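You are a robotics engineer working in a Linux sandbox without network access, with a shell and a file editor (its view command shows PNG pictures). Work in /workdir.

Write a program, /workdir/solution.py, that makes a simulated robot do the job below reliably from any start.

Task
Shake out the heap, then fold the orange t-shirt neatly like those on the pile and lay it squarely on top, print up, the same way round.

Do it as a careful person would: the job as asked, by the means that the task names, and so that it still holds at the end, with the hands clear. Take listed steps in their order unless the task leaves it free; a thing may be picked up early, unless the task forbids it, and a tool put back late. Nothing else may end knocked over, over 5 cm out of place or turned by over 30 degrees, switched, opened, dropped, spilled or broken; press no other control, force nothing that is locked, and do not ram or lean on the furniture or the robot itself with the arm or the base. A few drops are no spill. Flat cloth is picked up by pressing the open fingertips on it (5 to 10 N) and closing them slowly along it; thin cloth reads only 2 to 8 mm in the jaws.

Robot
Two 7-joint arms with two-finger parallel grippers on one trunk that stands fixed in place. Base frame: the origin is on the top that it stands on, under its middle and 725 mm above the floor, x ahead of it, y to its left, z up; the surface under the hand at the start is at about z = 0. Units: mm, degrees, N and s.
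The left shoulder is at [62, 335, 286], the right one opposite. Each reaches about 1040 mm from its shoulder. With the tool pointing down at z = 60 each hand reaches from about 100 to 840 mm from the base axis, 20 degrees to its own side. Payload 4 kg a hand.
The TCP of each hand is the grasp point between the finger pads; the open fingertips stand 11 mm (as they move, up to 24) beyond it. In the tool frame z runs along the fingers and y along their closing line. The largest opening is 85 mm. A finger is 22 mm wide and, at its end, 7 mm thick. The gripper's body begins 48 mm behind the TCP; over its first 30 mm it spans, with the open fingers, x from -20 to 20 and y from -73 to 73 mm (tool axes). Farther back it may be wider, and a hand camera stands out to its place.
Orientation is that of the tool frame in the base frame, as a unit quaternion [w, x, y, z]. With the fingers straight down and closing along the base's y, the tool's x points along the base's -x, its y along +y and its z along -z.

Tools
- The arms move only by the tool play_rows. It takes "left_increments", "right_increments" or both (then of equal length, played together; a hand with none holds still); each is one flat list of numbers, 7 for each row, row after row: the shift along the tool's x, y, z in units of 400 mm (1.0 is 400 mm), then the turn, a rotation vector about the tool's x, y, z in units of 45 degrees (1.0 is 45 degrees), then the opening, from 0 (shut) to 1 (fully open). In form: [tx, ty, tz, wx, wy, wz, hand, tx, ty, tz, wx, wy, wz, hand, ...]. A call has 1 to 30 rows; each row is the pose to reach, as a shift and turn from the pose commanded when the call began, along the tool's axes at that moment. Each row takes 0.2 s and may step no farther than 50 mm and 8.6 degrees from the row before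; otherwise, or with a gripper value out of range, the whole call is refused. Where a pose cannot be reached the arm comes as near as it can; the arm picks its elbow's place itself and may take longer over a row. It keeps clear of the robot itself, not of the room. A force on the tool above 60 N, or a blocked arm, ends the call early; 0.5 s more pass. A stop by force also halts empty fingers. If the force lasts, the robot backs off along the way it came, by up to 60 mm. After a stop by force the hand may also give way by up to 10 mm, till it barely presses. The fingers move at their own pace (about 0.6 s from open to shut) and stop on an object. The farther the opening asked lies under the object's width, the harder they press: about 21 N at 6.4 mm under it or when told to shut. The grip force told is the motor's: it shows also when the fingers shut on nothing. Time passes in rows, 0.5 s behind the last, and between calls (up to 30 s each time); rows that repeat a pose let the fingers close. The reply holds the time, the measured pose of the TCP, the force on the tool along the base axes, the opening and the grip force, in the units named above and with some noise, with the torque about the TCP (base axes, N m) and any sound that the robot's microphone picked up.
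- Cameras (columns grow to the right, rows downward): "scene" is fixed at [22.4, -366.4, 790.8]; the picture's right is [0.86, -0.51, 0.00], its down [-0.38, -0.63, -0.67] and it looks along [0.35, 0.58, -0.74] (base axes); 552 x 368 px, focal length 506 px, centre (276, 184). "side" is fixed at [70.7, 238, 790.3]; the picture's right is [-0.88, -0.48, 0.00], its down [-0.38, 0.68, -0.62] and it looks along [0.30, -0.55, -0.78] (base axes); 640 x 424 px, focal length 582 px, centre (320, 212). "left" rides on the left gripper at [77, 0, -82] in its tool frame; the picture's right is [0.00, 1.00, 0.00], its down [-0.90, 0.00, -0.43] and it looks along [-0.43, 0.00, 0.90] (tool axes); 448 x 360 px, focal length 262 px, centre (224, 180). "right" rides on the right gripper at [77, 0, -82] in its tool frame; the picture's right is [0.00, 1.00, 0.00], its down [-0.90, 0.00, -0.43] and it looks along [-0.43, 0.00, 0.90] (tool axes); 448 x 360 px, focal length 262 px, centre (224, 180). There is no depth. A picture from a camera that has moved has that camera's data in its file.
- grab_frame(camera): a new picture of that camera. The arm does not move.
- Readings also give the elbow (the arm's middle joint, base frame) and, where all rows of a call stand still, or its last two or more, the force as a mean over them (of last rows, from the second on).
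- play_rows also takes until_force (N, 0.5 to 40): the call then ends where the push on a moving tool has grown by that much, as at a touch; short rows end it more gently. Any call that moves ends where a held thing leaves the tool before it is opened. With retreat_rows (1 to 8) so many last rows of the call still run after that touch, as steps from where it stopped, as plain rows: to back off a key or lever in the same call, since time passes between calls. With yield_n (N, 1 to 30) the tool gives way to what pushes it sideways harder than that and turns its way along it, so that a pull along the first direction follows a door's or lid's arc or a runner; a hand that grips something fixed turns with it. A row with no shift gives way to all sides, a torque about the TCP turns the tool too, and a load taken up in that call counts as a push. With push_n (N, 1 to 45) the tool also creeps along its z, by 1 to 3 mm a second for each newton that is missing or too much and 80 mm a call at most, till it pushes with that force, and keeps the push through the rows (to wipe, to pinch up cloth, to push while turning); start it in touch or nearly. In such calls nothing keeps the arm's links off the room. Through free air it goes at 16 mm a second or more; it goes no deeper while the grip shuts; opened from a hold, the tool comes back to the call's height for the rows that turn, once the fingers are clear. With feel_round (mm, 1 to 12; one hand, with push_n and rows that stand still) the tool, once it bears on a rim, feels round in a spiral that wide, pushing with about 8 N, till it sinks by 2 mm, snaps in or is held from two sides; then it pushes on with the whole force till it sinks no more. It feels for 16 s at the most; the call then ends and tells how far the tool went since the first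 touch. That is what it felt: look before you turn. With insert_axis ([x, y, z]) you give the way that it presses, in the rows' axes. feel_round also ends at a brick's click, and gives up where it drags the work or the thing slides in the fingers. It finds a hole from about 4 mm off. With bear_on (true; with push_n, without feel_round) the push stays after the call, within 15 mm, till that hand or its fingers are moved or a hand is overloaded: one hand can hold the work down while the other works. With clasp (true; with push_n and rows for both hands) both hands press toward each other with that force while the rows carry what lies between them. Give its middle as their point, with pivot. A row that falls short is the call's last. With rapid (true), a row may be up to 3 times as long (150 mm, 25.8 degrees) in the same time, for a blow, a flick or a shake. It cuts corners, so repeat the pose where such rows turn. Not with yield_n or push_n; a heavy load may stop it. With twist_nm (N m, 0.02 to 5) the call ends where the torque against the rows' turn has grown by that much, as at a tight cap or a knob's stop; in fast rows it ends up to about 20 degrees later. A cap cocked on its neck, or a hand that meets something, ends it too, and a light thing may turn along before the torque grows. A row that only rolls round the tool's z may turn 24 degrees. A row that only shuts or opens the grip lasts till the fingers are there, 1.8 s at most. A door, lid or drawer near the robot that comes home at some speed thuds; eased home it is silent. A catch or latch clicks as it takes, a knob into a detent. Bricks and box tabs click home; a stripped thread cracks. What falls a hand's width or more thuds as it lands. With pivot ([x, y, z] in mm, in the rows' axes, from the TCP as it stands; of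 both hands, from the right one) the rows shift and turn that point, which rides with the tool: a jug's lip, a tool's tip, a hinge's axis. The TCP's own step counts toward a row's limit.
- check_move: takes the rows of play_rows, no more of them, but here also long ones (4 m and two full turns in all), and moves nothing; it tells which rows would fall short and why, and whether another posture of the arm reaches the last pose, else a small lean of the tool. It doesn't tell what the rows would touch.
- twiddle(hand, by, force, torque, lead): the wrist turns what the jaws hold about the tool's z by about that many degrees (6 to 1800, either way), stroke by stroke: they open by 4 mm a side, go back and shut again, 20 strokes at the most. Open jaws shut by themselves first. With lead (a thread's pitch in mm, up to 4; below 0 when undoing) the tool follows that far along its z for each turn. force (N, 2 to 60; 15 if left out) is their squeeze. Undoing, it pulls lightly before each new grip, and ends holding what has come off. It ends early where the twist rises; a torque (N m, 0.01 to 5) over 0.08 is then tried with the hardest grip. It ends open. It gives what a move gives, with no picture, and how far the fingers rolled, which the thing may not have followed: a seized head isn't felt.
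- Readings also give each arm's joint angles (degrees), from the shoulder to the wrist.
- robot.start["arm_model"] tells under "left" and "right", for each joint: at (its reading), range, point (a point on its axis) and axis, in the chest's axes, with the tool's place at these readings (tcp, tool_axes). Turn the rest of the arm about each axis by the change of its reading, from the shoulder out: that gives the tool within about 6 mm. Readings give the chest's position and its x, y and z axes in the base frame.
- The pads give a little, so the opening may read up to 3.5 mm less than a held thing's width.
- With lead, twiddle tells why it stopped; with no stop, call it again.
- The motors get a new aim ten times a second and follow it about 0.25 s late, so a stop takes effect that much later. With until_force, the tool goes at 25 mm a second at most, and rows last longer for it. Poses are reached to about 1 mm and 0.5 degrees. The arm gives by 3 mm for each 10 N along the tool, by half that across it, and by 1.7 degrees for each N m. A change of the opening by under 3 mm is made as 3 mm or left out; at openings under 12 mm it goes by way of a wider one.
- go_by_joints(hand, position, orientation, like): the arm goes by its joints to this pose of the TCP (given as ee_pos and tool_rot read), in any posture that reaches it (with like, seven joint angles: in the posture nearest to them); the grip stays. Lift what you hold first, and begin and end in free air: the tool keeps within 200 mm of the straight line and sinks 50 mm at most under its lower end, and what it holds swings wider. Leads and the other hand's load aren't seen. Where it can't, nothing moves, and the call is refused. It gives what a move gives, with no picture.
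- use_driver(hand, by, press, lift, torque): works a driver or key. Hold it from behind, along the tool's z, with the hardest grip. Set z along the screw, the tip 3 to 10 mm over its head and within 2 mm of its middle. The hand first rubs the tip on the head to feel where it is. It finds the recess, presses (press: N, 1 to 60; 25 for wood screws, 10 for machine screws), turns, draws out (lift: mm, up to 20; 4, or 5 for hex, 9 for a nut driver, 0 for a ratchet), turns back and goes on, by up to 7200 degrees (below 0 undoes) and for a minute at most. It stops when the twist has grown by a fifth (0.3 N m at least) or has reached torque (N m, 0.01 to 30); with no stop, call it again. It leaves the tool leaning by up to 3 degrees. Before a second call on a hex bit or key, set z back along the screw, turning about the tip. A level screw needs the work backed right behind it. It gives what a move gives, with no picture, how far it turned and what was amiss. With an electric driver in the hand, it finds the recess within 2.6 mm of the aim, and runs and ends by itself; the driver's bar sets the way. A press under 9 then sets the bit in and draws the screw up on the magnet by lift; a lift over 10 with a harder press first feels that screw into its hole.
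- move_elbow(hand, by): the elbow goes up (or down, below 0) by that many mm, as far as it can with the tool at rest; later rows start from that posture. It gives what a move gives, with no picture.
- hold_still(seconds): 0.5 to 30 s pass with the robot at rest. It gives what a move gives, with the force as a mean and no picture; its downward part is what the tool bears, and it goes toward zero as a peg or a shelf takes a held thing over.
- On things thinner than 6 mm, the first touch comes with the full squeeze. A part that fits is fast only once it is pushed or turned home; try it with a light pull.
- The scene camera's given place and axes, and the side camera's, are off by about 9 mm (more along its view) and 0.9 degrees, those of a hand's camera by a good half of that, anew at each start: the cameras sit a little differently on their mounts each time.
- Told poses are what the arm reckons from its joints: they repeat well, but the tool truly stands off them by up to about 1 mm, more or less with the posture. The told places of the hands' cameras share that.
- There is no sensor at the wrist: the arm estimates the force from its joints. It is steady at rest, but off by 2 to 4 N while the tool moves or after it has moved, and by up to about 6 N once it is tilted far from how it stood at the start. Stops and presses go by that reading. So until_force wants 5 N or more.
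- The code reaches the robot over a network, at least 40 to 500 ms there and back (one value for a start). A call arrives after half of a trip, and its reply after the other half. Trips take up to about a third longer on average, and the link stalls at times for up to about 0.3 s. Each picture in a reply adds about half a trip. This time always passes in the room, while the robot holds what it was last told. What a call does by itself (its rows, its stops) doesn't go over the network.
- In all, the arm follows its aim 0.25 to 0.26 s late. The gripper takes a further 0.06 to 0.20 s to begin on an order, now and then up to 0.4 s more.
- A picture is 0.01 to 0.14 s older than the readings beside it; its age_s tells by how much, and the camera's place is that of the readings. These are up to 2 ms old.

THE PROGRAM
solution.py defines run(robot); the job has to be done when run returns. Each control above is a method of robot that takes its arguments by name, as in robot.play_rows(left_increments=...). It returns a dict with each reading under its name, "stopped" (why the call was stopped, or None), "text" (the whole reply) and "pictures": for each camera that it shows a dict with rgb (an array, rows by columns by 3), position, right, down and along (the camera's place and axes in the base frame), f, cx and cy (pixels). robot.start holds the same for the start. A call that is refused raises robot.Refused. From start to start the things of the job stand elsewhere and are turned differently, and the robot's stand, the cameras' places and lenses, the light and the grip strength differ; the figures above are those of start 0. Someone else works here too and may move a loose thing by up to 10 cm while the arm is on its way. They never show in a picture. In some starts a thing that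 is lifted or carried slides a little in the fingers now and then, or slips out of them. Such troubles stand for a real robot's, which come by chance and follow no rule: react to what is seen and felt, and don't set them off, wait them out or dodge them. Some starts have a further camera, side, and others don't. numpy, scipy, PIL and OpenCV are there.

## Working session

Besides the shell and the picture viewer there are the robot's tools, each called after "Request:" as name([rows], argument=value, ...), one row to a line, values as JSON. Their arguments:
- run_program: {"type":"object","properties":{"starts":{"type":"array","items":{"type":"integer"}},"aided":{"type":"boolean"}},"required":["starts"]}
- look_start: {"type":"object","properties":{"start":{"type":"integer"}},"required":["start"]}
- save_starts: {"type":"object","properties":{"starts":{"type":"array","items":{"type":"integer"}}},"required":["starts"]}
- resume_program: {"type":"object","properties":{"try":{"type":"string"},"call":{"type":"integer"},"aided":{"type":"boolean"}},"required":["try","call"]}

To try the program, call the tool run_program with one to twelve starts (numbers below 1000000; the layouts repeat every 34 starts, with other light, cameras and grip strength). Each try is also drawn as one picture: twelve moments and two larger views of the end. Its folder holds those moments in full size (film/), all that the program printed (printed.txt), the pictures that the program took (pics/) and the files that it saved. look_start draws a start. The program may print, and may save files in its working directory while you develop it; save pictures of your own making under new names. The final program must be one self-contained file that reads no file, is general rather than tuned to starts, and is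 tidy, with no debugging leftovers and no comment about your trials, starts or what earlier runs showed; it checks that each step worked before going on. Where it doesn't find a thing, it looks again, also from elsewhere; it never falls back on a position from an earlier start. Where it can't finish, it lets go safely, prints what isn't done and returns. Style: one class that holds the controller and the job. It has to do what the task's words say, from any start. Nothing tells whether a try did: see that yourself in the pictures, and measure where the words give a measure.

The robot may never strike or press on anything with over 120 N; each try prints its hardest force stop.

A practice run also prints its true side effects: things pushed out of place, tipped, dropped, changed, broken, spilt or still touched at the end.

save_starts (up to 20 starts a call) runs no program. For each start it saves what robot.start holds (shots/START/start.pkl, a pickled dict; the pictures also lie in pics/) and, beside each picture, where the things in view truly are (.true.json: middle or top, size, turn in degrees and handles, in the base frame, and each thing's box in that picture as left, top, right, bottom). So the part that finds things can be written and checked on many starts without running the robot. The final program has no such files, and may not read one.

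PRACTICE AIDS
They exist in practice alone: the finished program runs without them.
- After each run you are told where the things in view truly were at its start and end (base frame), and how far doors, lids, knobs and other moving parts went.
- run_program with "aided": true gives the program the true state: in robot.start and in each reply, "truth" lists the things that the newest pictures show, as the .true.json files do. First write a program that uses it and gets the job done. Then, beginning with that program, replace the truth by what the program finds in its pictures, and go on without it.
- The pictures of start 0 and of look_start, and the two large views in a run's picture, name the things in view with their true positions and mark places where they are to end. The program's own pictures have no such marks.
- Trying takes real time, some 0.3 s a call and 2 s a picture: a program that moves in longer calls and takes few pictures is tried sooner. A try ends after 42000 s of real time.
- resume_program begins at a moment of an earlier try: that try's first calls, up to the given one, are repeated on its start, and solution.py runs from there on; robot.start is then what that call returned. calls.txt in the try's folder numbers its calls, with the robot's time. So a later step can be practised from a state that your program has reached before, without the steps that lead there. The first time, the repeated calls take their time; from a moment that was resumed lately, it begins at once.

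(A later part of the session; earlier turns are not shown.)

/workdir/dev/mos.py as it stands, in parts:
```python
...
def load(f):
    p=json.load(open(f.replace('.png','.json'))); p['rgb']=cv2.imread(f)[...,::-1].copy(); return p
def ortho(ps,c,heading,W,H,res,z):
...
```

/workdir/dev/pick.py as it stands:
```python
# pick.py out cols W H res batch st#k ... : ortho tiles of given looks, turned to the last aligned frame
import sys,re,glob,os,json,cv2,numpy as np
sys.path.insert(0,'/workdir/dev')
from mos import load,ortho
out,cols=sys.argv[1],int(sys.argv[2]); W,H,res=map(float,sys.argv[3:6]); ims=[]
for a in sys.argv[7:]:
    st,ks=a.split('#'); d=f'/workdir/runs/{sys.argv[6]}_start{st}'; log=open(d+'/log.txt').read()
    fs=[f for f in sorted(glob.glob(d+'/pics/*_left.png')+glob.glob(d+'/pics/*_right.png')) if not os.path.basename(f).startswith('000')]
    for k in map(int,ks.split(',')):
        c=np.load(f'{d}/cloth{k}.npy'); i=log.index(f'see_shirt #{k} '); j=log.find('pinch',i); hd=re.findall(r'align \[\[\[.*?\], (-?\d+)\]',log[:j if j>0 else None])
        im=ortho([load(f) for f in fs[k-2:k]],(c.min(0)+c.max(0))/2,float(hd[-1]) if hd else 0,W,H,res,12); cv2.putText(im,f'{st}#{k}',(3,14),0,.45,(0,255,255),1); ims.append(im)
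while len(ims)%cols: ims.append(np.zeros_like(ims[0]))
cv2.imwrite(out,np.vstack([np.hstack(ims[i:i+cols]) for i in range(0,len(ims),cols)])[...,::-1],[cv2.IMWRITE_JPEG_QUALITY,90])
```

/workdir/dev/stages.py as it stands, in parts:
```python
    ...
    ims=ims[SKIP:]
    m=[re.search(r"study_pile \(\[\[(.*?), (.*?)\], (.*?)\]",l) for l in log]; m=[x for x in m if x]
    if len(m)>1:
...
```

Request:
run_program(starts=[4,6,12,17,30,33,26,27,8,9,31,10], aided=true)

```text
start 4: the program ran to its end; ended at 277 s after 121 calls; force stops 0; side effects: none; picture: runs/012_start4/film.png
truly, at the start (base frame, mm): orange t-shirt middle [469.0, -149.0, 32.0], its own corners (two of the hem, then the upper outer ends) [[414.0, -206.0, 1.0], [461.0, -151.0, 1.0], [572.0, -188.0, 1.0], [376.0, -130.0, 1.0]], the middle of its top edge [546.0, -108.0, 5.0], 20% lying open; folded orange t-shirt middle [458.0, -536.0, 37.0], turned -75.0 degrees; folded orange t-shirt middle [462.0, -528.0, 16.0], turned -78.0 degrees; shirt board middle [462.0, -530.0, 3.0], turned -76.0 degrees
truly, at the end (base frame, mm): orange t-shirt middle [390.0, -208.0, 13.0], its own corners (two of the hem, then the upper outer ends) [[313.0, -302.0, 8.0], [411.0, -313.0, 7.0], [393.0, -256.0, 9.0], [346.0, -210.0, 11.0]], the middle of its top edge [365.0, -314.0, 2.0], 28% lying open; folded orange t-shirt middle [458.0, -536.0, 37.0], turned -75.0 degrees; folded orange t-shirt middle [462.0, -528.0, 16.0], turned -78.0 degrees; shirt board middle [462.0, -530.0, 3.0], turned -76.0 degrees
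Not done: the shirt isn't neatly on the pile, because the cloth lies out of the arms' reach

start 6: the program ran to its end; ended at 314 s after 116 calls; force stops 0; side effects: none; picture: runs/012_start6/film.png
truly, at the start (base frame, mm): orange t-shirt middle [468.0, -173.0, 32.0], its own corners (two of the hem, then the upper outer ends) [[396.0, -207.0, 1.0], [461.0, -172.0, 1.0], [550.0, -247.0, 1.0], [389.0, -122.0, 1.0]], the middle of its top edge [554.0, -164.0, 5.0], 21% lying open; folded orange t-shirt middle [550.0, -541.0, 37.0], turned -46.0 degrees
truly, at the end (base frame, mm): orange t-shirt middle [524.0, -560.0, 66.0], its own corners (two of the hem, then the upper outer ends) [[551.0, -436.0, 66.0], [612.0, -510.0, 62.0], [526.0, -569.0, 77.0], [508.0, -444.0, 43.0]], the middle of its top edge [559.0, -611.0, 101.0], 24% lying open; folded orange t-shirt middle [550.0, -541.0, 37.0], turned -46.0 degrees; folded orange t-shirt middle [550.0, -532.0, 16.0], turned -49.0 degrees; shirt board middle [551.0, -534.0, 3.0], turned -47.0 degrees; checked duster middle [701.0, -327.0, 21.0], its own corners [[696.0, -355.0, 1.0], [659.0, -246.0, 1.0], [691.0, -279.0, 44.0], [718.0, -465.0, 1.0]], 21% lying open
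Not done: the shirt isn't neatly on the pile, because the shirt doesn't lie squarely on the pile

start 12: the program ran to its end; ended at 355 s after 127 calls; force stops 0; side effects: none; picture: runs/012_start12/film.png
truly, at the start (base frame, mm): orange t-shirt middle [460.0, -55.0, 32.0], its own corners (two of the hem, then the upper outer ends) [[390.0, -94.0, 1.0], [452.0, -55.0, 1.0], [547.0, -123.0, 1.0], [377.0, -10.0, 1.0]], the middle of its top edge [545.0, -40.0, 5.0], 21% lying open; folded orange t-shirt middle [453.0, -484.0, 37.0], turned -32.0 degrees; folded orange t-shirt middle [450.0, -476.0, 16.0], turned -35.0 degrees; shirt board middle [451.0, -477.0, 3.0], turned -34.0 degrees; checked duster middle [631.0, -256.0, 21.0], its own corners [[626.0, -284.0, 1.0], [588.0, -175.0, 1.0], [620.0, -208.0, 44.0], [648.0, -394.0, 1.0]], 21% lying open
truly, at the end (base frame, mm): orange t-shirt middle [353.0, -41.0, 5.0], its own corners (two of the hem, then the upper outer ends) [[507.0, 67.0, 2.0], [513.0, -237.0, 4.0], [188.0, -231.0, 10.0], [309.0, 121.0, 7.0]], the middle of its top edge [174.0, 22.0, 6.0], 86% lying open; folded orange t-shirt middle [453.0, -484.0, 37.0], turned -32.0 degrees; folded orange t-shirt middle [450.0, -476.0, 16.0], turned -35.0 degrees
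Not done: the shirt isn't neatly on the pile, because the shirt doesn't come to lie flat

start 17: the program ran to its end; ended at 419 s after 150 calls; force stops 0; side effects: none; picture: runs/012_start17/film.png
truly, at the start (base frame, mm): orange t-shirt middle [553.0, -94.0, 32.0], its own corners (two of the hem, then the upper outer ends) [[503.0, -156.0, 1.0], [546.0, -97.0, 1.0], [659.0, -124.0, 1.0], [459.0, -83.0, 1.0]], the middle of its top edge [626.0, -47.0, 5.0], 21% lying open; folded orange t-shirt middle [451.0, -524.0, 37.0], turned -22.0 degrees; folded orange t-shirt middle [448.0, -517.0, 16.0], turned -24.0 degrees; shirt board middle [449.0, -518.0, 3.0], turned -23.0 degrees; checked duster middle [701.0, -327.0, 21.0], its own corners [[696.0, -355.0, 1.0], [659.0, -246.0, 1.0], [691.0, -279.0, 44.0], [718.0, -465.0, 1.0]], 21% lying open
truly, at the end (base frame, mm): orange t-shirt middle [463.0, -539.0, 77.0], its own corners (two of the hem, then the upper outer ends) [[398.0, -427.0, 49.0], [503.0, -473.0, 53.0], [469.0, -527.0, 121.0], [409.0, -540.0, 74.0]], the middle of its top edge [469.0, -548.0, 124.0], 19% lying open; folded orange t-shirt middle [452.0, -523.0, 37.0], turned -22.0 degrees; folded orange t-shirt middle [448.0, -516.0, 16.0], turned -24.0 degrees; shirt board middle [449.0, -518.0, 3.0], turned -23.0 degrees; checked duster middle [701.0, -327.0, 21.0], its own corners [[696.0, -355.0, 1.0], [659.0, -246.0, 1.0], [691.0, -279.0, 44.0], [718.0, -465.0, 1.0]], 21% lying open
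Not done: the shirt isn't neatly on the pile, because the shirt doesn't lie squarely on the pile

start 30: the program ran to its end; ended at 340 s after 143 calls; force stops 0; side effects: none; picture: runs/012_start30/film.png
truly, at the start (base frame, mm): orange t-shirt middle [468.0, -51.0, 32.0], its own corners (two of the hem, then the upper outer ends) [[432.0, -122.0, 1.0], [461.0, -56.0, 1.0], [578.0, -58.0, 1.0], [374.0, -61.0, 1.0]], the middle of its top edge [529.0, 10.0, 5.0], 20% lying open; folded orange t-shirt middle [434.0, -431.0, 37.0], turned -26.0 degrees; folded orange t-shirt middle [431.0, -423.0, 16.0], turned -29.0 degrees; shirt board middle [432.0, -424.0, 3.0], turned -27.0 degrees; checked duster middle [631.0, -256.0, 21.0], its own corners [[626.0, -284.0, 1.0], [588.0, -175.0, 1.0], [620.0, -208.0, 44.0], [648.0, -394.0, 1.0]], 21% lying open
truly, at the end (base frame, mm): orange t-shirt middle [413.0, -461.0, 66.0], its own corners (two of the hem, then the upper outer ends) [[399.0, -340.0, 61.0], [359.0, -331.0, 33.0], [521.0, -486.0, 48.0], [342.0, -480.0, 76.0]], the middle of its top edge [488.0, -443.0, 55.0], 24% lying open; folded orange t-shirt middle [434.0, -431.0, 37.0], turned -26.0 degrees; folded orange t-shirt middle [431.0, -423.0, 16.0], turned -29.0 degrees; shirt board middle [432.0, -424.0, 3.0], turned -27.0 degrees; checked duster middle [631.0, -256.0, 21.0], its own corners [[626.0, -284.0, 1.0], [588.0, -175.0, 1.0], [620.0, -208.0, 44.0], [648.0, -394.0, 1.0]], 21% lying open
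Not done: the shirt isn't neatly on the pile, because the shirt doesn't lie squarely on the pile

start 33: the program ran to its end; ended at 346 s after 145 calls; force stops 0; side effects: none; picture: runs/012_start33/film.png
truly, at the start (base frame, mm): orange t-shirt middle [489.0, -24.0, 32.0], its own corners (two of the hem, then the upper outer ends) [[417.0, -58.0, 1.0], [481.0, -23.0, 1.0], [571.0, -97.0, 1.0], [409.0, 27.0, 1.0]], the middle of its top edge [575.0, -14.0, 5.0], 20% lying open; folded orange t-shirt middle [391.0, -408.0, 37.0], turned -59.0 degrees; folded orange t-shirt middle [392.0, -400.0, 16.0], turned -61.0 degrees; shirt board middle [393.0, -401.0, 3.0], turned -60.0 degrees; checked duster middle [631.0, -256.0, 21.0], its own corners [[626.0, -284.0, 1.0], [588.0, -175.0, 1.0], [620.0, -208.0, 44.0], [648.0, -394.0, 1.0]], 21% lying open
truly, at the end (base frame, mm): orange t-shirt middle [375.0, -416.0, 63.0], its own corners (two of the hem, then the upper outer ends) [[430.0, -316.0, 60.0], [502.0, -441.0, 52.0], [393.0, -412.0, 58.0], [389.0, -427.0, 52.0]], the middle of its top edge [417.0, -384.0, 54.0], 29% lying open; folded orange t-shirt middle [392.0, -411.0, 37.0], turned -59.0 degrees; folded orange t-shirt middle [394.0, -402.0, 16.0], turned -62.0 degrees; shirt board middle [394.0, -402.0, 3.0], turned -60.0 degrees; checked duster middle [631.0, -256.0, 21.0], its own corners [[626.0, -284.0, 1.0], [588.0, -175.0, 1.0], [620.0, -208.0, 44.0], [648.0, -394.0, 1.0]], 21% lying open

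start 26: the program ran to its end; ended at 282 s after 113 calls; force stops 0; side effects: none; picture: runs/012_start26/film.png
truly, at the start (base frame, mm): orange t-shirt middle [462.0, -28.0, 32.0], its own corners (two of the hem, then the upper outer ends) [[428.0, -99.0, 1.0], [456.0, -32.0, 1.0], [572.0, -32.0, 1.0], [368.0, -38.0, 1.0]], the middle of its top edge [523.0, 35.0, 5.0], 21% lying open; folded orange t-shirt middle [359.0, -436.0, 37.0], turned -32.0 degrees; checked duster middle [631.0, -256.0, 21.0], its own corners [[626.0, -284.0, 1.0], [588.0, -175.0, 1.0], [620.0, -208.0, 44.0], [648.0, -394.0, 1.0]], 21% lying open; folded orange t-shirt middle [357.0, -428.0, 16.0], turned -35.0 degrees; shirt board middle [358.0, -429.0, 3.0], turned -33.0 degrees
truly, at the end (base frame, mm): orange t-shirt middle [350.0, -444.0, 61.0], its own corners (two of the hem, then the upper outer ends) [[382.0, -336.0, 59.0], [423.0, -374.0, 59.0], [341.0, -428.0, 56.0], [328.0, -460.0, 52.0]], the middle of its top edge [379.0, -383.0, 56.0], 27% lying open; folded orange t-shirt middle [360.0, -436.0, 37.0], turned -32.0 degrees; folded orange t-shirt middle [357.0, -428.0, 16.0], turned -35.0 degrees; shirt board middle [358.0, -429.0, 3.0], turned -33.0 degrees; checked duster middle [631.0, -256.0, 21.0], its own corners [[626.0, -284.0, 1.0], [588.0, -175.0, 1.0], [620.0, -208.0, 44.0], [648.0, -394.0, 1.0]], 21% lying open

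start 27: the program ran to its end; ended at 313 s after 123 calls; force stops 0; side effects: none; picture: runs/012_start27/film.png
truly, at the start (base frame, mm): orange t-shirt middle [417.0, -73.0, 32.0], its own corners (two of the hem, then the upper outer ends) [[378.0, -143.0, 1.0], [410.0, -77.0, 1.0], [526.0, -84.0, 1.0], [322.0, -79.0, 1.0]], the middle of its top edge [480.0, -14.0, 5.0], 20% lying open; folded orange t-shirt middle [381.0, -443.0, 37.0], turned -21.0 degrees; checked duster middle [631.0, -256.0, 21.0], its own corners [[626.0, -284.0, 1.0], [588.0, -175.0, 1.0], [620.0, -208.0, 44.0], [648.0, -394.0, 1.0]], 21% lying open; folded orange t-shirt middle [377.0, -435.0, 16.0], turned -23.0 degrees; shirt board middle [379.0, -436.0, 3.0], turned -22.0 degrees
truly, at the end (base frame, mm): orange t-shirt middle [340.0, -28.0, 5.0], its own corners (two of the hem, then the upper outer ends) [[470.0, 76.0, 5.0], [500.0, -230.0, 2.0], [181.0, -222.0, 5.0], [277.0, 102.0, 1.0]], the middle of its top edge [160.0, 26.0, 2.0], 83% lying open; folded orange t-shirt middle [381.0, -443.0, 37.0], turned -21.0 degrees; folded orange t-shirt middle [377.0, -435.0, 16.0], turned -23.0 degrees; shirt board middle [379.0, -436.0, 3.0], turned -22.0 degrees
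Not done: the shirt isn't neatly on the pile, because the shirt doesn't come to lie flat

start 8: the program ran to its end; ended at 131 s after 42 calls; force stops 0; side effects: club tee is still touched; picture: runs/012_start8/film.png
truly, at the start (base frame, mm): orange t-shirt middle [366.0, -97.0, 32.0], its own corners (two of the hem, then the upper outer ends) [[304.0, -145.0, 1.0], [359.0, -98.0, 1.0], [463.0, -150.0, 1.0], [277.0, -65.0, 1.0]], the middle of its top edge [448.0, -68.0, 5.0], 21% lying open; folded orange t-shirt middle [381.0, -508.0, 37.0], turned -33.0 degrees; folded orange t-shirt middle [379.0, -500.0, 16.0], turned -36.0 degrees; shirt board middle [380.0, -501.0, 3.0], turned -34.0 degrees; checked duster middle [560.0, -327.0, 21.0], its own corners [[555.0, -355.0, 1.0], [518.0, -246.0, 1.0], [550.0, -279.0, 44.0], [577.0, -465.0, 1.0]], 21% lying open
truly, at the end (base frame, mm): orange t-shirt middle [257.0, -101.0, 3.0], its own corners (two of the hem, then the upper outer ends) [[519.0, -22.0, 2.0], [414.0, -319.0, 5.0], [65.0, -275.0, 11.0], [230.0, 146.0, 15.0]], the middle of its top edge [69.0, -43.0, 2.0], 98% lying open; folded orange t-shirt middle [381.0, -508.0, 37.0], turned -33.0 degrees; folded orange t-shirt middle [379.0, -500.0, 16.0], turned -36.0 degrees; shirt board middle [380.0, -501.0, 3.0], turned -34.0 degrees; checked duster middle [560.0, -327.0, 21.0], its own corners [[555.0, -355.0, 1.0], [518.0, -246.0, 1.0], [550.0, -279.0, 44.0], [577.0, -465.0, 1.0]], 21% lying open
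Not done: the shirt isn't neatly on the pile, because the cloth lies out of the arms' reach

start 9: the program ran to its end; ended at 340 s after 108 calls; force stops 0; side effects: club tee is still touched; picture: runs/012_start9/film.png
truly, at the start (base frame, mm): orange t-shirt middle [382.0, -112.0, 32.0], its own corners (two of the hem, then the upper outer ends) [[355.0, -186.0, 1.0], [376.0, -116.0, 1.0], [492.0, -105.0, 1.0], [290.0, -132.0, 1.0]], the middle of its top edge [436.0, -44.0, 5.0], 20% lying open; checked duster middle [560.0, -327.0, 21.0], its own corners [[555.0, -355.0, 1.0], [518.0, -246.0, 1.0], [550.0, -279.0, 44.0], [577.0, -465.0, 1.0]], 21% lying open; folded orange t-shirt middle [325.0, -566.0, 37.0], turned -66.0 degrees; folded orange t-shirt middle [328.0, -558.0, 16.0], turned -69.0 degrees; shirt board middle [328.0, -560.0, 3.0], turned -68.0 degrees
truly, at the end (base frame, mm): orange t-shirt middle [264.0, -107.0, 4.0], its own corners (two of the hem, then the upper outer ends) [[503.0, -13.0, 9.0], [447.0, -298.0, 13.0], [109.0, -308.0, 12.0], [218.0, 143.0, 15.0]], the middle of its top edge [73.0, -69.0, 2.0], 96% lying open
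Not done: the shirt isn't neatly on the pile, because a fold doesn't stay

start 31: the program ran to its end; ended at 333 s after 119 calls; force stops 0; side effects: none; picture: runs/012_start31/film.png
truly, at the start (base frame, mm): orange t-shirt middle [388.0, -47.0, 32.0], its own corners (two of the hem, then the upper outer ends) [[326.0, -96.0, 1.0], [380.0, -48.0, 1.0], [486.0, -98.0, 1.0], [299.0, -16.0, 1.0]], the middle of its top edge [469.0, -16.0, 5.0], 20% lying open; checked duster middle [631.0, -256.0, 21.0], its own corners [[626.0, -284.0, 1.0], [588.0, -175.0, 1.0], [620.0, -208.0, 44.0], [648.0, -394.0, 1.0]], 21% lying open; folded orange t-shirt middle [409.0, -448.0, 37.0], turned -73.0 degrees; folded orange t-shirt middle [412.0, -441.0, 16.0], turned -75.0 degrees; shirt board middle [412.0, -442.0, 3.0], turned -74.0 degrees
truly, at the end (base frame, mm): orange t-shirt middle [306.0, -97.0, 5.0], its own corners (two of the hem, then the upper outer ends) [[394.0, 152.0, 3.0], [552.0, -105.0, 13.0], [330.0, -290.0, 5.0], [109.0, 4.0, 1.0]], the middle of its top edge [146.0, -209.0, 2.0], 92% lying open; folded orange t-shirt middle [409.0, -448.0, 37.0], turned -73.0 degrees; folded orange t-shirt middle [412.0, -441.0, 16.0], turned -75.0 degrees
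Not done: the shirt isn't neatly on the pile, because the shirt doesn't come to lie flat

start 10: the program ran to its end; ended at 439 s after 181 calls; force stops 0; side effects: none; picture: runs/012_start10/film.png
truly, at the start (base frame, mm): orange t-shirt middle [396.0, 70.0, 32.0], its own corners (two of the hem, then the upper outer ends) [[351.0, 5.0, 1.0], [389.0, 67.0, 1.0], [504.0, 49.0, 1.0], [302.0, 74.0, 1.0]], the middle of its top edge [466.0, 122.0, 5.0], 20% lying open; checked duster middle [560.0, -186.0, 21.0], its own corners [[555.0, -213.0, 1.0], [518.0, -105.0, 1.0], [550.0, -138.0, 44.0], [577.0, -323.0, 1.0]], 21% lying open; folded orange t-shirt middle [397.0, -362.0, 37.0], turned -42.0 degrees; folded orange t-shirt middle [396.0, -354.0, 16.0], turned -44.0 degrees; shirt board middle [397.0, -355.0, 3.0], turned -43.0 degrees
truly, at the end (base frame, mm): orange t-shirt middle [364.0, -296.0, 48.0], its own corners (two of the hem, then the upper outer ends) [[391.0, -280.0, 70.0], [492.0, -347.0, 56.0], [300.0, -275.0, 18.0], [385.0, -205.0, 17.0]], the middle of its top edge [321.0, -161.0, 2.0], 32% lying open; folded orange t-shirt middle [397.0, -362.0, 37.0], turned -42.0 degrees; folded orange t-shirt middle [396.0, -354.0, 16.0], turned -44.0 degrees; shirt board middle [397.0, -355.0, 3.0], turned -43.0 degrees; checked duster middle [529.0, -177.0, 15.0], its own corners [[519.0, -208.0, 1.0], [493.0, -102.0, 1.0], [475.0, -126.0, 12.0], [576.0, -328.0, 1.0]], 28% lying open
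Not done: the shirt isn't neatly on the pile, because the shirt doesn't lie squarely on the pile
```

```bash
cd /workdir; RES=2.6 SKIP=1 N=9 python3 dev/stages.py /tmp/a.jpg 012 4 6 17 33 26; RES=2.6 SKIP=1 N=9 python3 dev/stages.py /tmp/b.jpg 012 30 10 12 27 31
```

```text
(no output)
```

View /tmp/a.jpg

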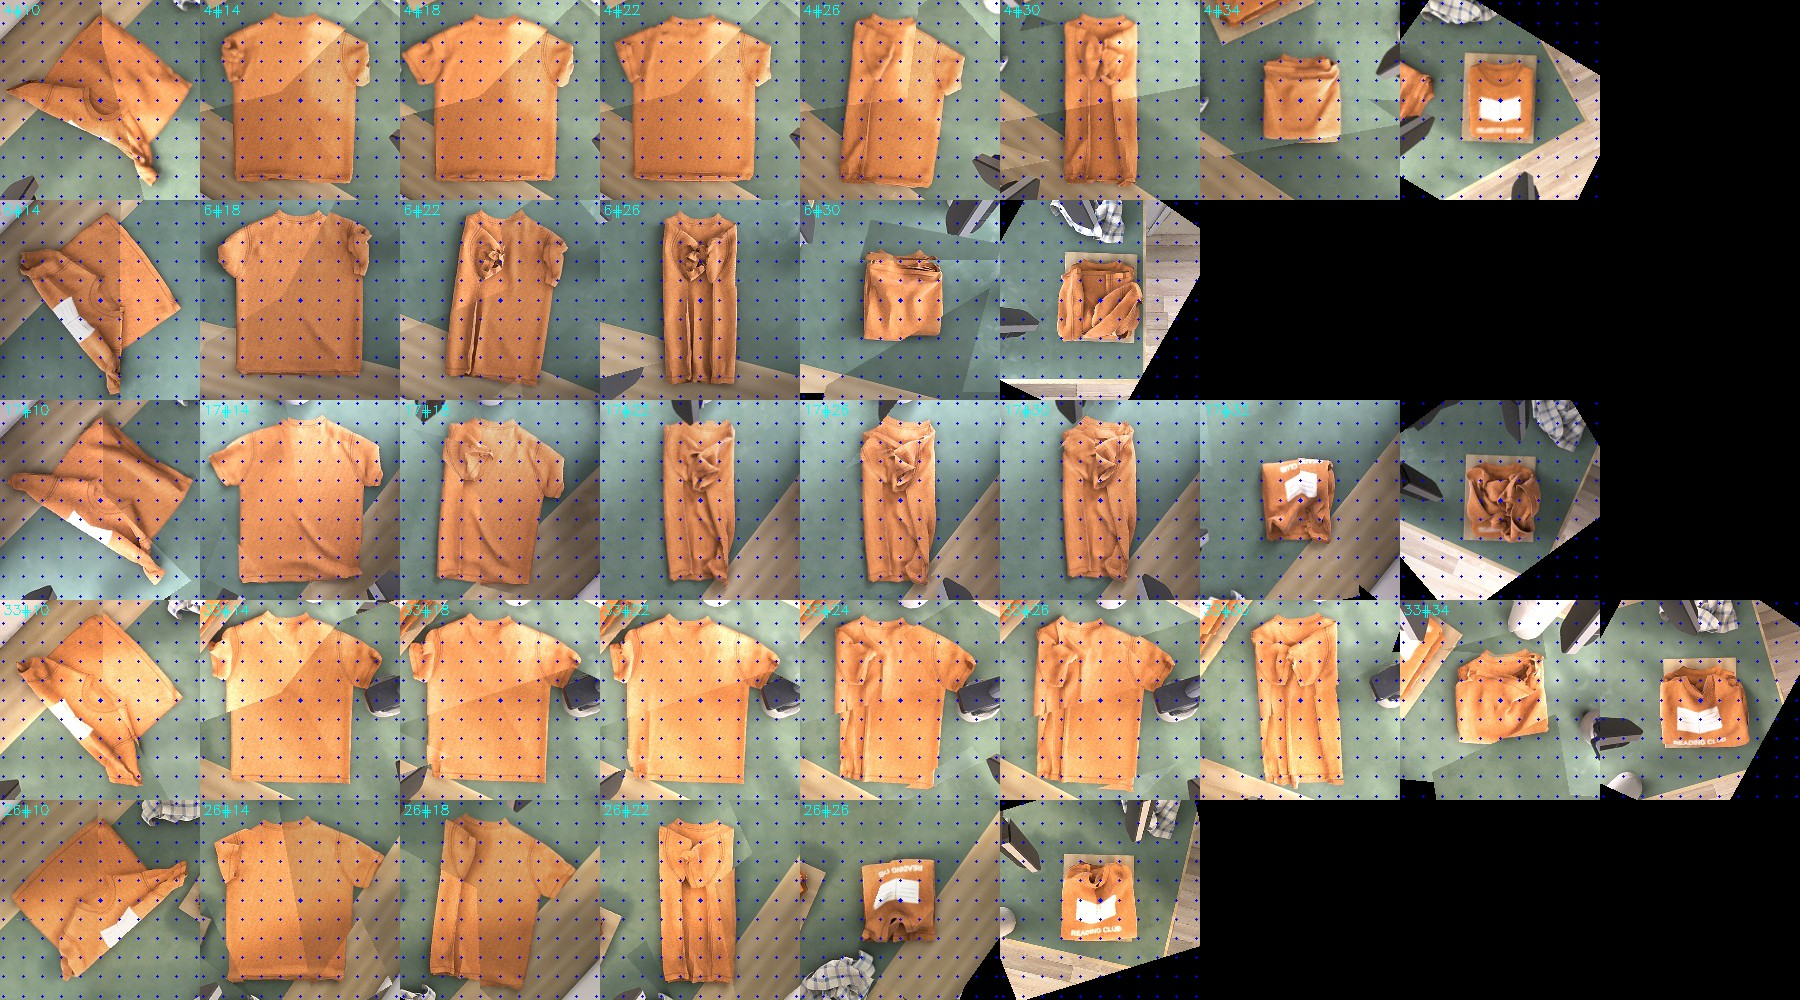

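View /tmp/b.jpg

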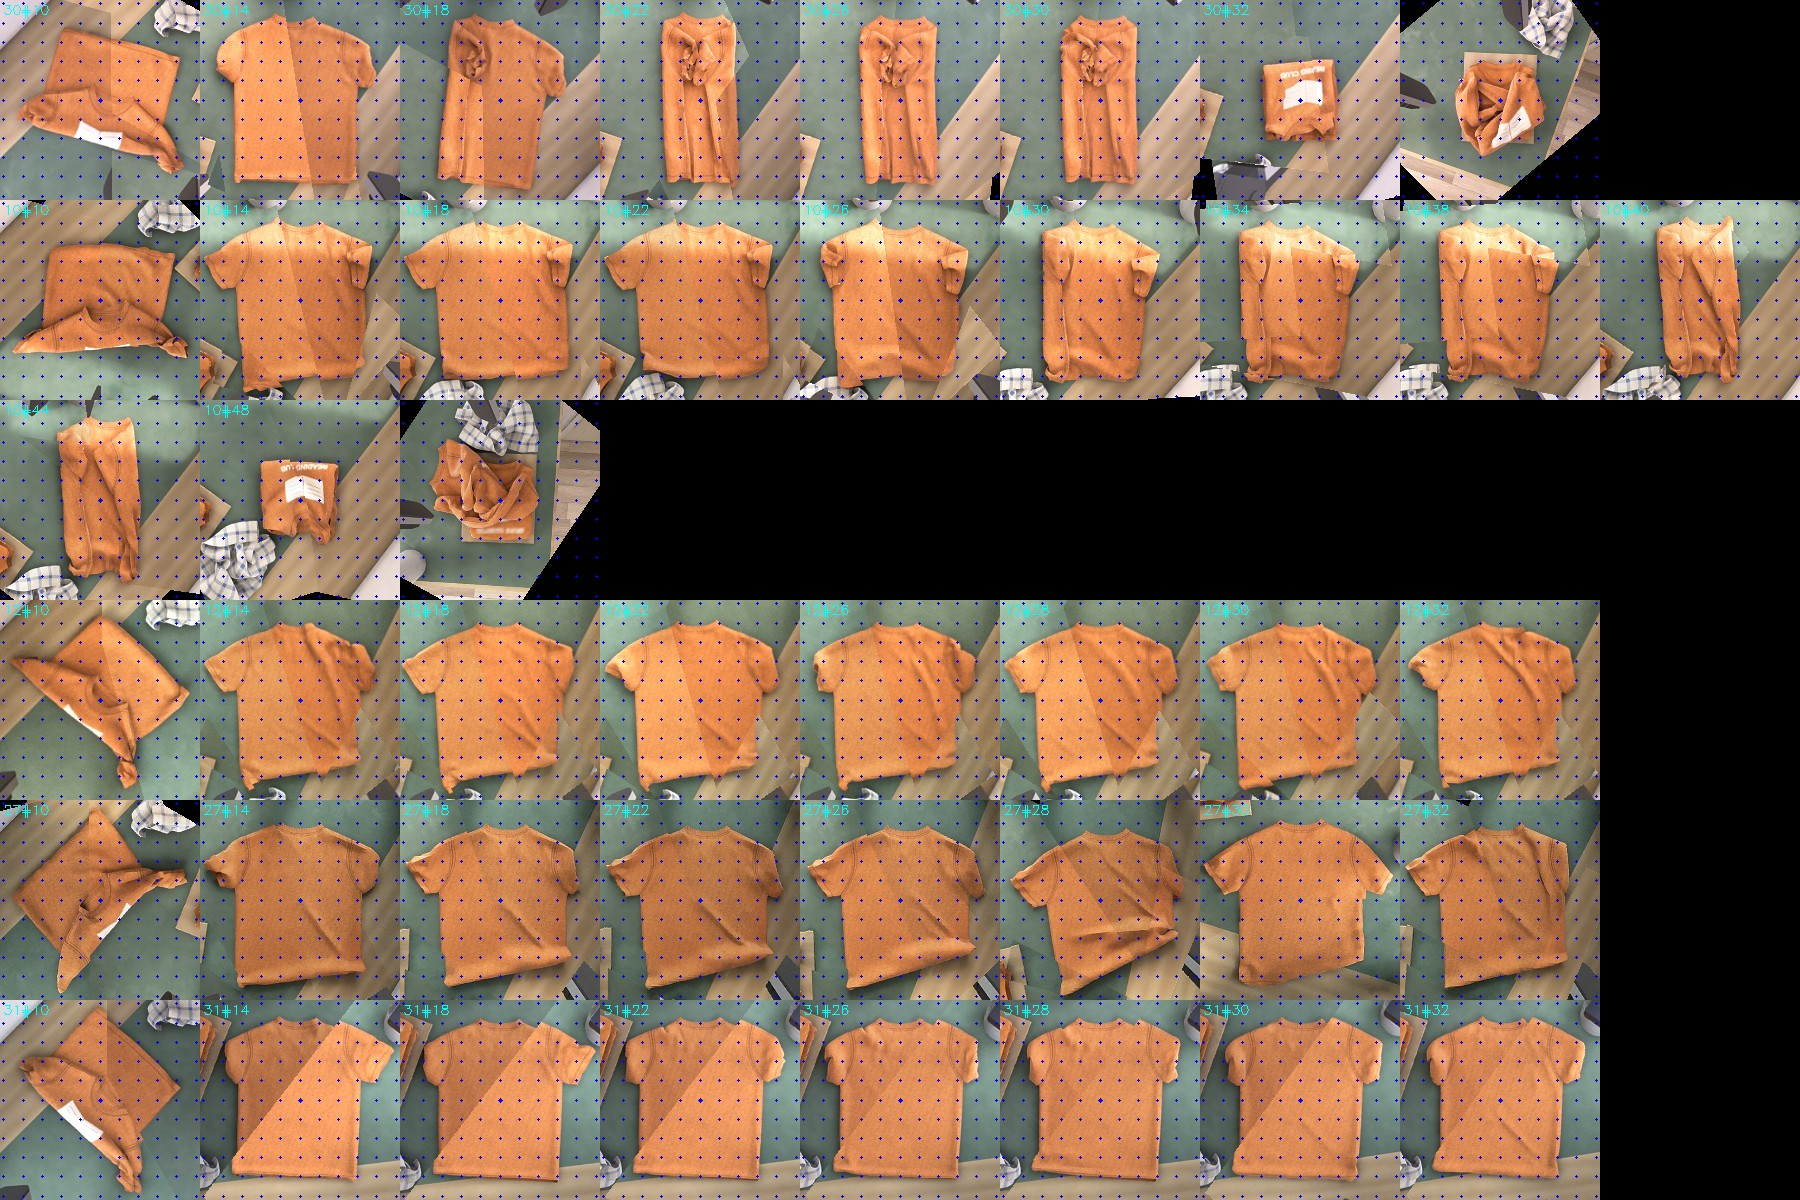

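```bash
cd /workdir; for s in 33 26 4 6 17 30; do echo "== $s"; grep -E "pinch|corners|choose_place|NO|LOST|play|lies_flat" runs/012_start$s/log.txt | sed -E "s/^\[ *[0-9]+ +([0-9]+)[^]]*\]/\1/; s/'//g; s/, /,/g" | cut -c1-170; done
```

```text
== 33
18 choose_place ([189,-151],247,room,-25,[1,0,1,0,0],n,0)
55 choose_place ([355,0],135,room,47,[0,0],n,0)
76 pinch (True,want,0,[(5.0,28),(5.9,29)],{l: ([380,31],l-3p0,24),r: ([603,-85],l-0p0,19)},13)
115 pinch (True,want,0,[(1.7,26),(2.0,28)],{r: ([381,-192],l-6p3,20),l: ([580,0],l-6p1,27)},25)
143 lies_flat True
160 pinch (False,want,0,[(2.0,27),(0.0,29)],{l: ([442,45],l-6p0,11),r: ([383,-274],l-6p0,21)},38)
178 pinch (False,want,0,[(2.3,27),(0.0,27)],{l: ([429,49],l-6p0,11),r: ([386,-248],l-6p0,23)},45)
191 pinch (True,want,0,[(3.3,27),(1.7,28)],{l: ([421,52],l-6p0,11),r: ([382,-248],l-6p0,25)},51)
220 pinch (True,want,0,[(3.3,27),(85.1,360)],{l: ([308,-247],l-6p0,30)},63)
257 pinch (True,want,0,[(2.0,27),(2.0,28)],{l: ([145,153],l-6p17,30),r: ([-32,-90],l-9p10,16)},76)
269 corners [[-90,9],[92,-6]]
269 corners [[-97,-416],[96,-407]]
285 pinch (True,want,0,[(3.3,29),(3.6,27)],{r: ([389,84],l-9p1,24),l: ([223,163],l-9p14,10)},86)
304 corners [[-100,-208],[93,-203]]
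320 pinch (True,want,2,[(4.3,32),(2.6,34)],{l: ([81,-231],l-15p23,46),r: ([263,-295],l-17p6,34)},100)
== 26
14 choose_place ([266,-21],168,room,52,[1,0,0,0,0],n,0)
49 choose_place ([400,-45],225,room,58,[0,0],n,0)
74 pinch (True,want,0,[(6.0,28),(6.0,26)],{l: ([345,-57],l-3p0,23),r: ([582,-15],l-1p0,10)},12)
116 pinch (True,want,0,[(5.2,26),(3.2,25)],{r: ([562,-35],l-3p0,13),l: ([376,170],l-3p1,20)},26)
137 lies_flat True
159 pinch (True,want,0,[(2.4,29),(2.0,26)],{r: ([484,-245],l-3p2,30),l: ([166,-213],l-3p13,28)},39)
193 pinch (True,want,0,[(1.5,27),(2.4,26)],{r: ([541,79],l-3p2,30),l: ([270,217],l-3p5,25)},50)
206 corners [[-91,-417],[91,-402]]
206 corners [[-81,-5],[80,-3]]
228 pinch (True,want,0,[(2.0,26),(3.6,28)],{l: ([143,67],l-8p7,15),r: ([128,-114],l-7p11,27)},62)
251 corners [[-79,-207],[82,-204]]
265 pinch (True,want,0,[(4.8,30),(6.4,29)],{r: ([532,-165],l-17p4,45),l: ([556,-6],l-15p0,42)},76)
== 4
19 choose_place ([385,-180],255,room,66,[1,0,0,0,0],n,0)
49 choose_place ([400,-45],150,room,99,[0,0],n,0)
68 pinch (True,want,0,[(3.6,26),(7.2,27)],{l: ([345,-116],l-3p0,14),r: ([588,-191],l-4p0,12)},15)
104 pinch (True,want,0,[(2.9,27),(3.2,26)],{r: ([439,-266],l-3p1,9),l: ([609,-46],l-3p1,19)},27)
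123 lies_flat False
137 pinch (True,want,0,[(3.6,29),(3.2,27)],{r: ([589,65],l-3p7,4),l: ([329,138],l-3p0,21)},36)
159 lies_flat False
173 pinch (True,want,0,[(3.2,28),(3.2,27)],{r: ([588,57],l-3p5,1),l: ([322,124],l-3p0,19)},46)
194 lies_flat True
209 pinch (True,want,0,[(2.3,27),(3.2,28)],{l: ([605,35],l-3p0,22),r: ([571,-291],l-3p1,39)},58)
235 pinch (True,want,0,[(2.0,27),(2.0,29)],{l: ([298,109],l-3p0,31),r: ([179,-165],l-3p13,30)},68)
246 corners [[-84,-1],[80,-4]]
246 corners [[-83,-421],[82,-422]]
259 pinch (True,want,0,[(3.2,30),(3.6,28)],{r: ([537,87],l-9p8,30),l: ([375,121],l-7p6,10)},78)
277 corners [[-82,-209],[84,-213]]
== 6
33 choose_place ([364,-150],240,room,76,[2,0,0,12,1],n,0)
68 choose_place ([400,-45],120,room,75,[0,0],n,0)
91 pinch (True,want,3,[(8.6,29),(6.2,27)],{l: ([360,-118],l-2p1,25),r: ([574,-245],l-3p0,27)},16)
133 pinch (True,want,0,[(3.1,26),(2.3,26)],{r: ([365,-229],l-3p0,1),l: ([582,-65],l-3p1,6)},29)
154 lies_flat True
166 pinch (True,want,0,[(2.3,26),(5.1,29)],{l: ([628,-20],l-3p0,18),r: ([523,-289],l-3p0,33)},39)
191 pinch (True,want,0,[(2.3,26),(2.3,29)],{l: ([347,148],l-3p1,30),r: ([174,-93],l-3p2,30)},49)
203 corners [[-76,-4],[76,-5]]
203 corners [[-83,-416],[84,-426]]
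235 pinch (True,want,6,[(2.3,27),(4.3,28)],{r: ([567,66],l-12p19,30),l: ([436,143],l-12p30,18)},60)
275 corners [[-85,-193],[84,-202]]
292 pinch (True,want,14,[(4.3,34),(4.3,33)],{l: ([218,-215],l-22p10,51),r: ([360,-308],l-22p4,43)},75)
304 play [left hand out of reach,approached as far as the arm can: row 14 (row 14: the arm would meet the other arm; short by 18.0 mm and 2.0 degrees)]
== 17
22 choose_place ([222,-28],176,room,17,[2,0,0,1,0],n,0)
58 choose_place ([400,-45],150,room,99,[1,0],n,0)
94 pinch (True,want,11,[(6.0,28),(2.4,27)],{r: ([432,-83],l-16p1,57),l: ([676,-117],l12p1,7)},16)
146 pinch (True,want,0,[(4.1,26),(2.4,26)],{r: ([441,-264],l-6p0,22),l: ([593,-40],l-6p0,15)},30)
168 lies_flat True
183 pinch (True,want,0,[(2.4,26),(3.6,27)],{l: ([464,-212],l-6p2,30),r: ([158,-250],l-6p31,30)},42)
216 pinch (True,want,0,[(2.4,27),(1.9,27)],{r: ([487,104],l-6p6,30),l: ([253,191],l-6p9,30)},54)
233 corners [[-80,-420],[78,-403]]
233 corners [[-70,-4],[66,-12]]
267 pinch (True,want,17,[(2.4,29),(2.4,34)],{l: ([98,59],l-17p3,24),r: ([94,-100],l-12p3,42)},67)
269 play [left hand out of reach,approached as far as the arm can: row 1 (row 1: joint 4 at its end (1 is at the shoulder); short by 10.0 mm and 2.0 degrees)]
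282 corners [[-83,-412],[77,-388]]
282 corners [[-71,0],[68,-3]]
304 pinch (True,want,16,[(1.7,27),(3.6,35)],{l: ([106,62],l-17p2,30),r: ([109,-101],l-12p3,37)},79)
307 play [left hand out of reach,approached as far as the arm can: row 2 (row 2: joint 4 at its end (1 is at the shoulder); short by 28.0 mm and 7.0 degrees)]
319 corners [[-77,-394],[82,-377]]
319 corners [[-71,1],[70,-3]]
340 pinch (True,want,10,[(1.7,31),(4.1,36)],{l: ([123,53],l-17p2,21),r: ([120,-106],l-12p5,30)},91)
383 corners [[-73,-202],[75,-204]]
401 pinch (True,want,0,[(4.8,28),(6.7,38)],{r: ([500,-146],l-24p14,44),l: ([520,1],l-22p4,42)},108)
== 30
14 choose_place ([265,-15],170,room,40,[0,0,0,1,0],n,0)
48 choose_place ([400,-45],165,room,45,[2,0],n,0)
74 pinch (True,want,1,[(4.3,28),(6.1,26)],{l: ([350,-68],l-15p2,22),r: ([597,-41],l0p0,15)},13)
116 pinch (True,want,0,[(2.9,28),(2.5,26)],{r: ([518,-205],l0p0,4),l: ([586,66],l0p3,21)},25)
141 lies_flat True
159 pinch (True,want,0,[(3.2,28),(2.5,26)],{r: ([487,-223],l0p0,30),l: ([189,-218],l-0p8,34)},39)
195 pinch (True,want,0,[(2.9,28),(2.5,26)],{r: ([532,100],l0p0,29),l: ([298,188],l-0p0,30)},52)
210 corners [[-84,-419],[83,-424]]
210 corners [[-81,-3],[84,-15]]
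230 pinch (False,want,0,[(0.0,30),(2.2,30)],{l: ([131,72],l-4p0,18),r: ([104,-93],l-5p4,30)},65)
242 corners [[-92,-405],[83,-398]]
242 corners [[-82,-6],[85,-10]]
261 pinch (False,want,0,[(0.0,30),(2.9,30)],{l: ([146,78],l-5p0,22),r: ([129,-97],l-4p4,30)},77)
271 corners [[-89,-402],[81,-394]]
271 corners [[-82,-6],[85,-10]]
286 pinch (True,want,0,[(2.2,32),(2.9,30)],{l: ([148,75],l-5p0,22),r: ([134,-95],l-5p4,30)},88)
313 corners [[-84,-201],[86,-202]]
325 pinch (True,want,0,[(2.2,31),(2.5,34)],{r: ([525,-149],l-12p7,47),l: ([548,18],l-12p0,45)},102)
```

```bash
cd /workdir; cat > dev/fin.py <<'E'
# fin.py out batch starts : the last hand picture of each run, enlarged
import sys,glob,cv2,numpy as np,re,os
sys.path.insert(0,'/workdir/dev')
from mos import load,ortho
ims=[]
for st in sys.argv[3:]:
    d=f'/workdir/runs/{sys.argv[2]}_start{st}'; log=open(d+'/log.txt').read()
    fs=[f for f in sorted(glob.glob(d+'/pics/*_left.png')+glob.glob(d+'/pics/*_right.png'))]
    m=re.findall(r"study_pile \(\[\[(.*?), (.*?)\], (.*?)\]",log)[-1]
    im=ortho([load(fs[-1])],(float(m[0]),float(m[1])),float(m[2]),300,320,float(os.environ.get('RES',0.9)),66); cv2.putText(im,st,(3,14),0,.5,(0,255,255),1); ims.append(im)
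n=min(6,len(ims))
while len(ims)%n: ims.append(np.zeros_like(ims[0]))
cv2.imwrite(sys.argv[1],np.vstack([np.hstack(ims[i:i+n]) for i in range(0,len(ims),n)])[...,::-1],[cv2.IMWRITE_JPEG_QUALITY,90])
E
python3 dev/fin.py /tmp/a.jpg 012 33 26 4; python3 dev/pick.py /tmp/b.jpg 5 300 320 0.9 012 4#34 6#30 33#34 26#26 30#32; python3 -c "
import cv2,numpy as np
a,b=cv2.imread('/tmp/a.jpg'),cv2.imread('/tmp/b.jpg'); a=np.pad(a,((0,0),(0,b.shape[1]-a.shape[1]),(0,0))); cv2.imwrite('/tmp/a.jpg',np.vstack([a,b]))"
```

```text
(no output)
```

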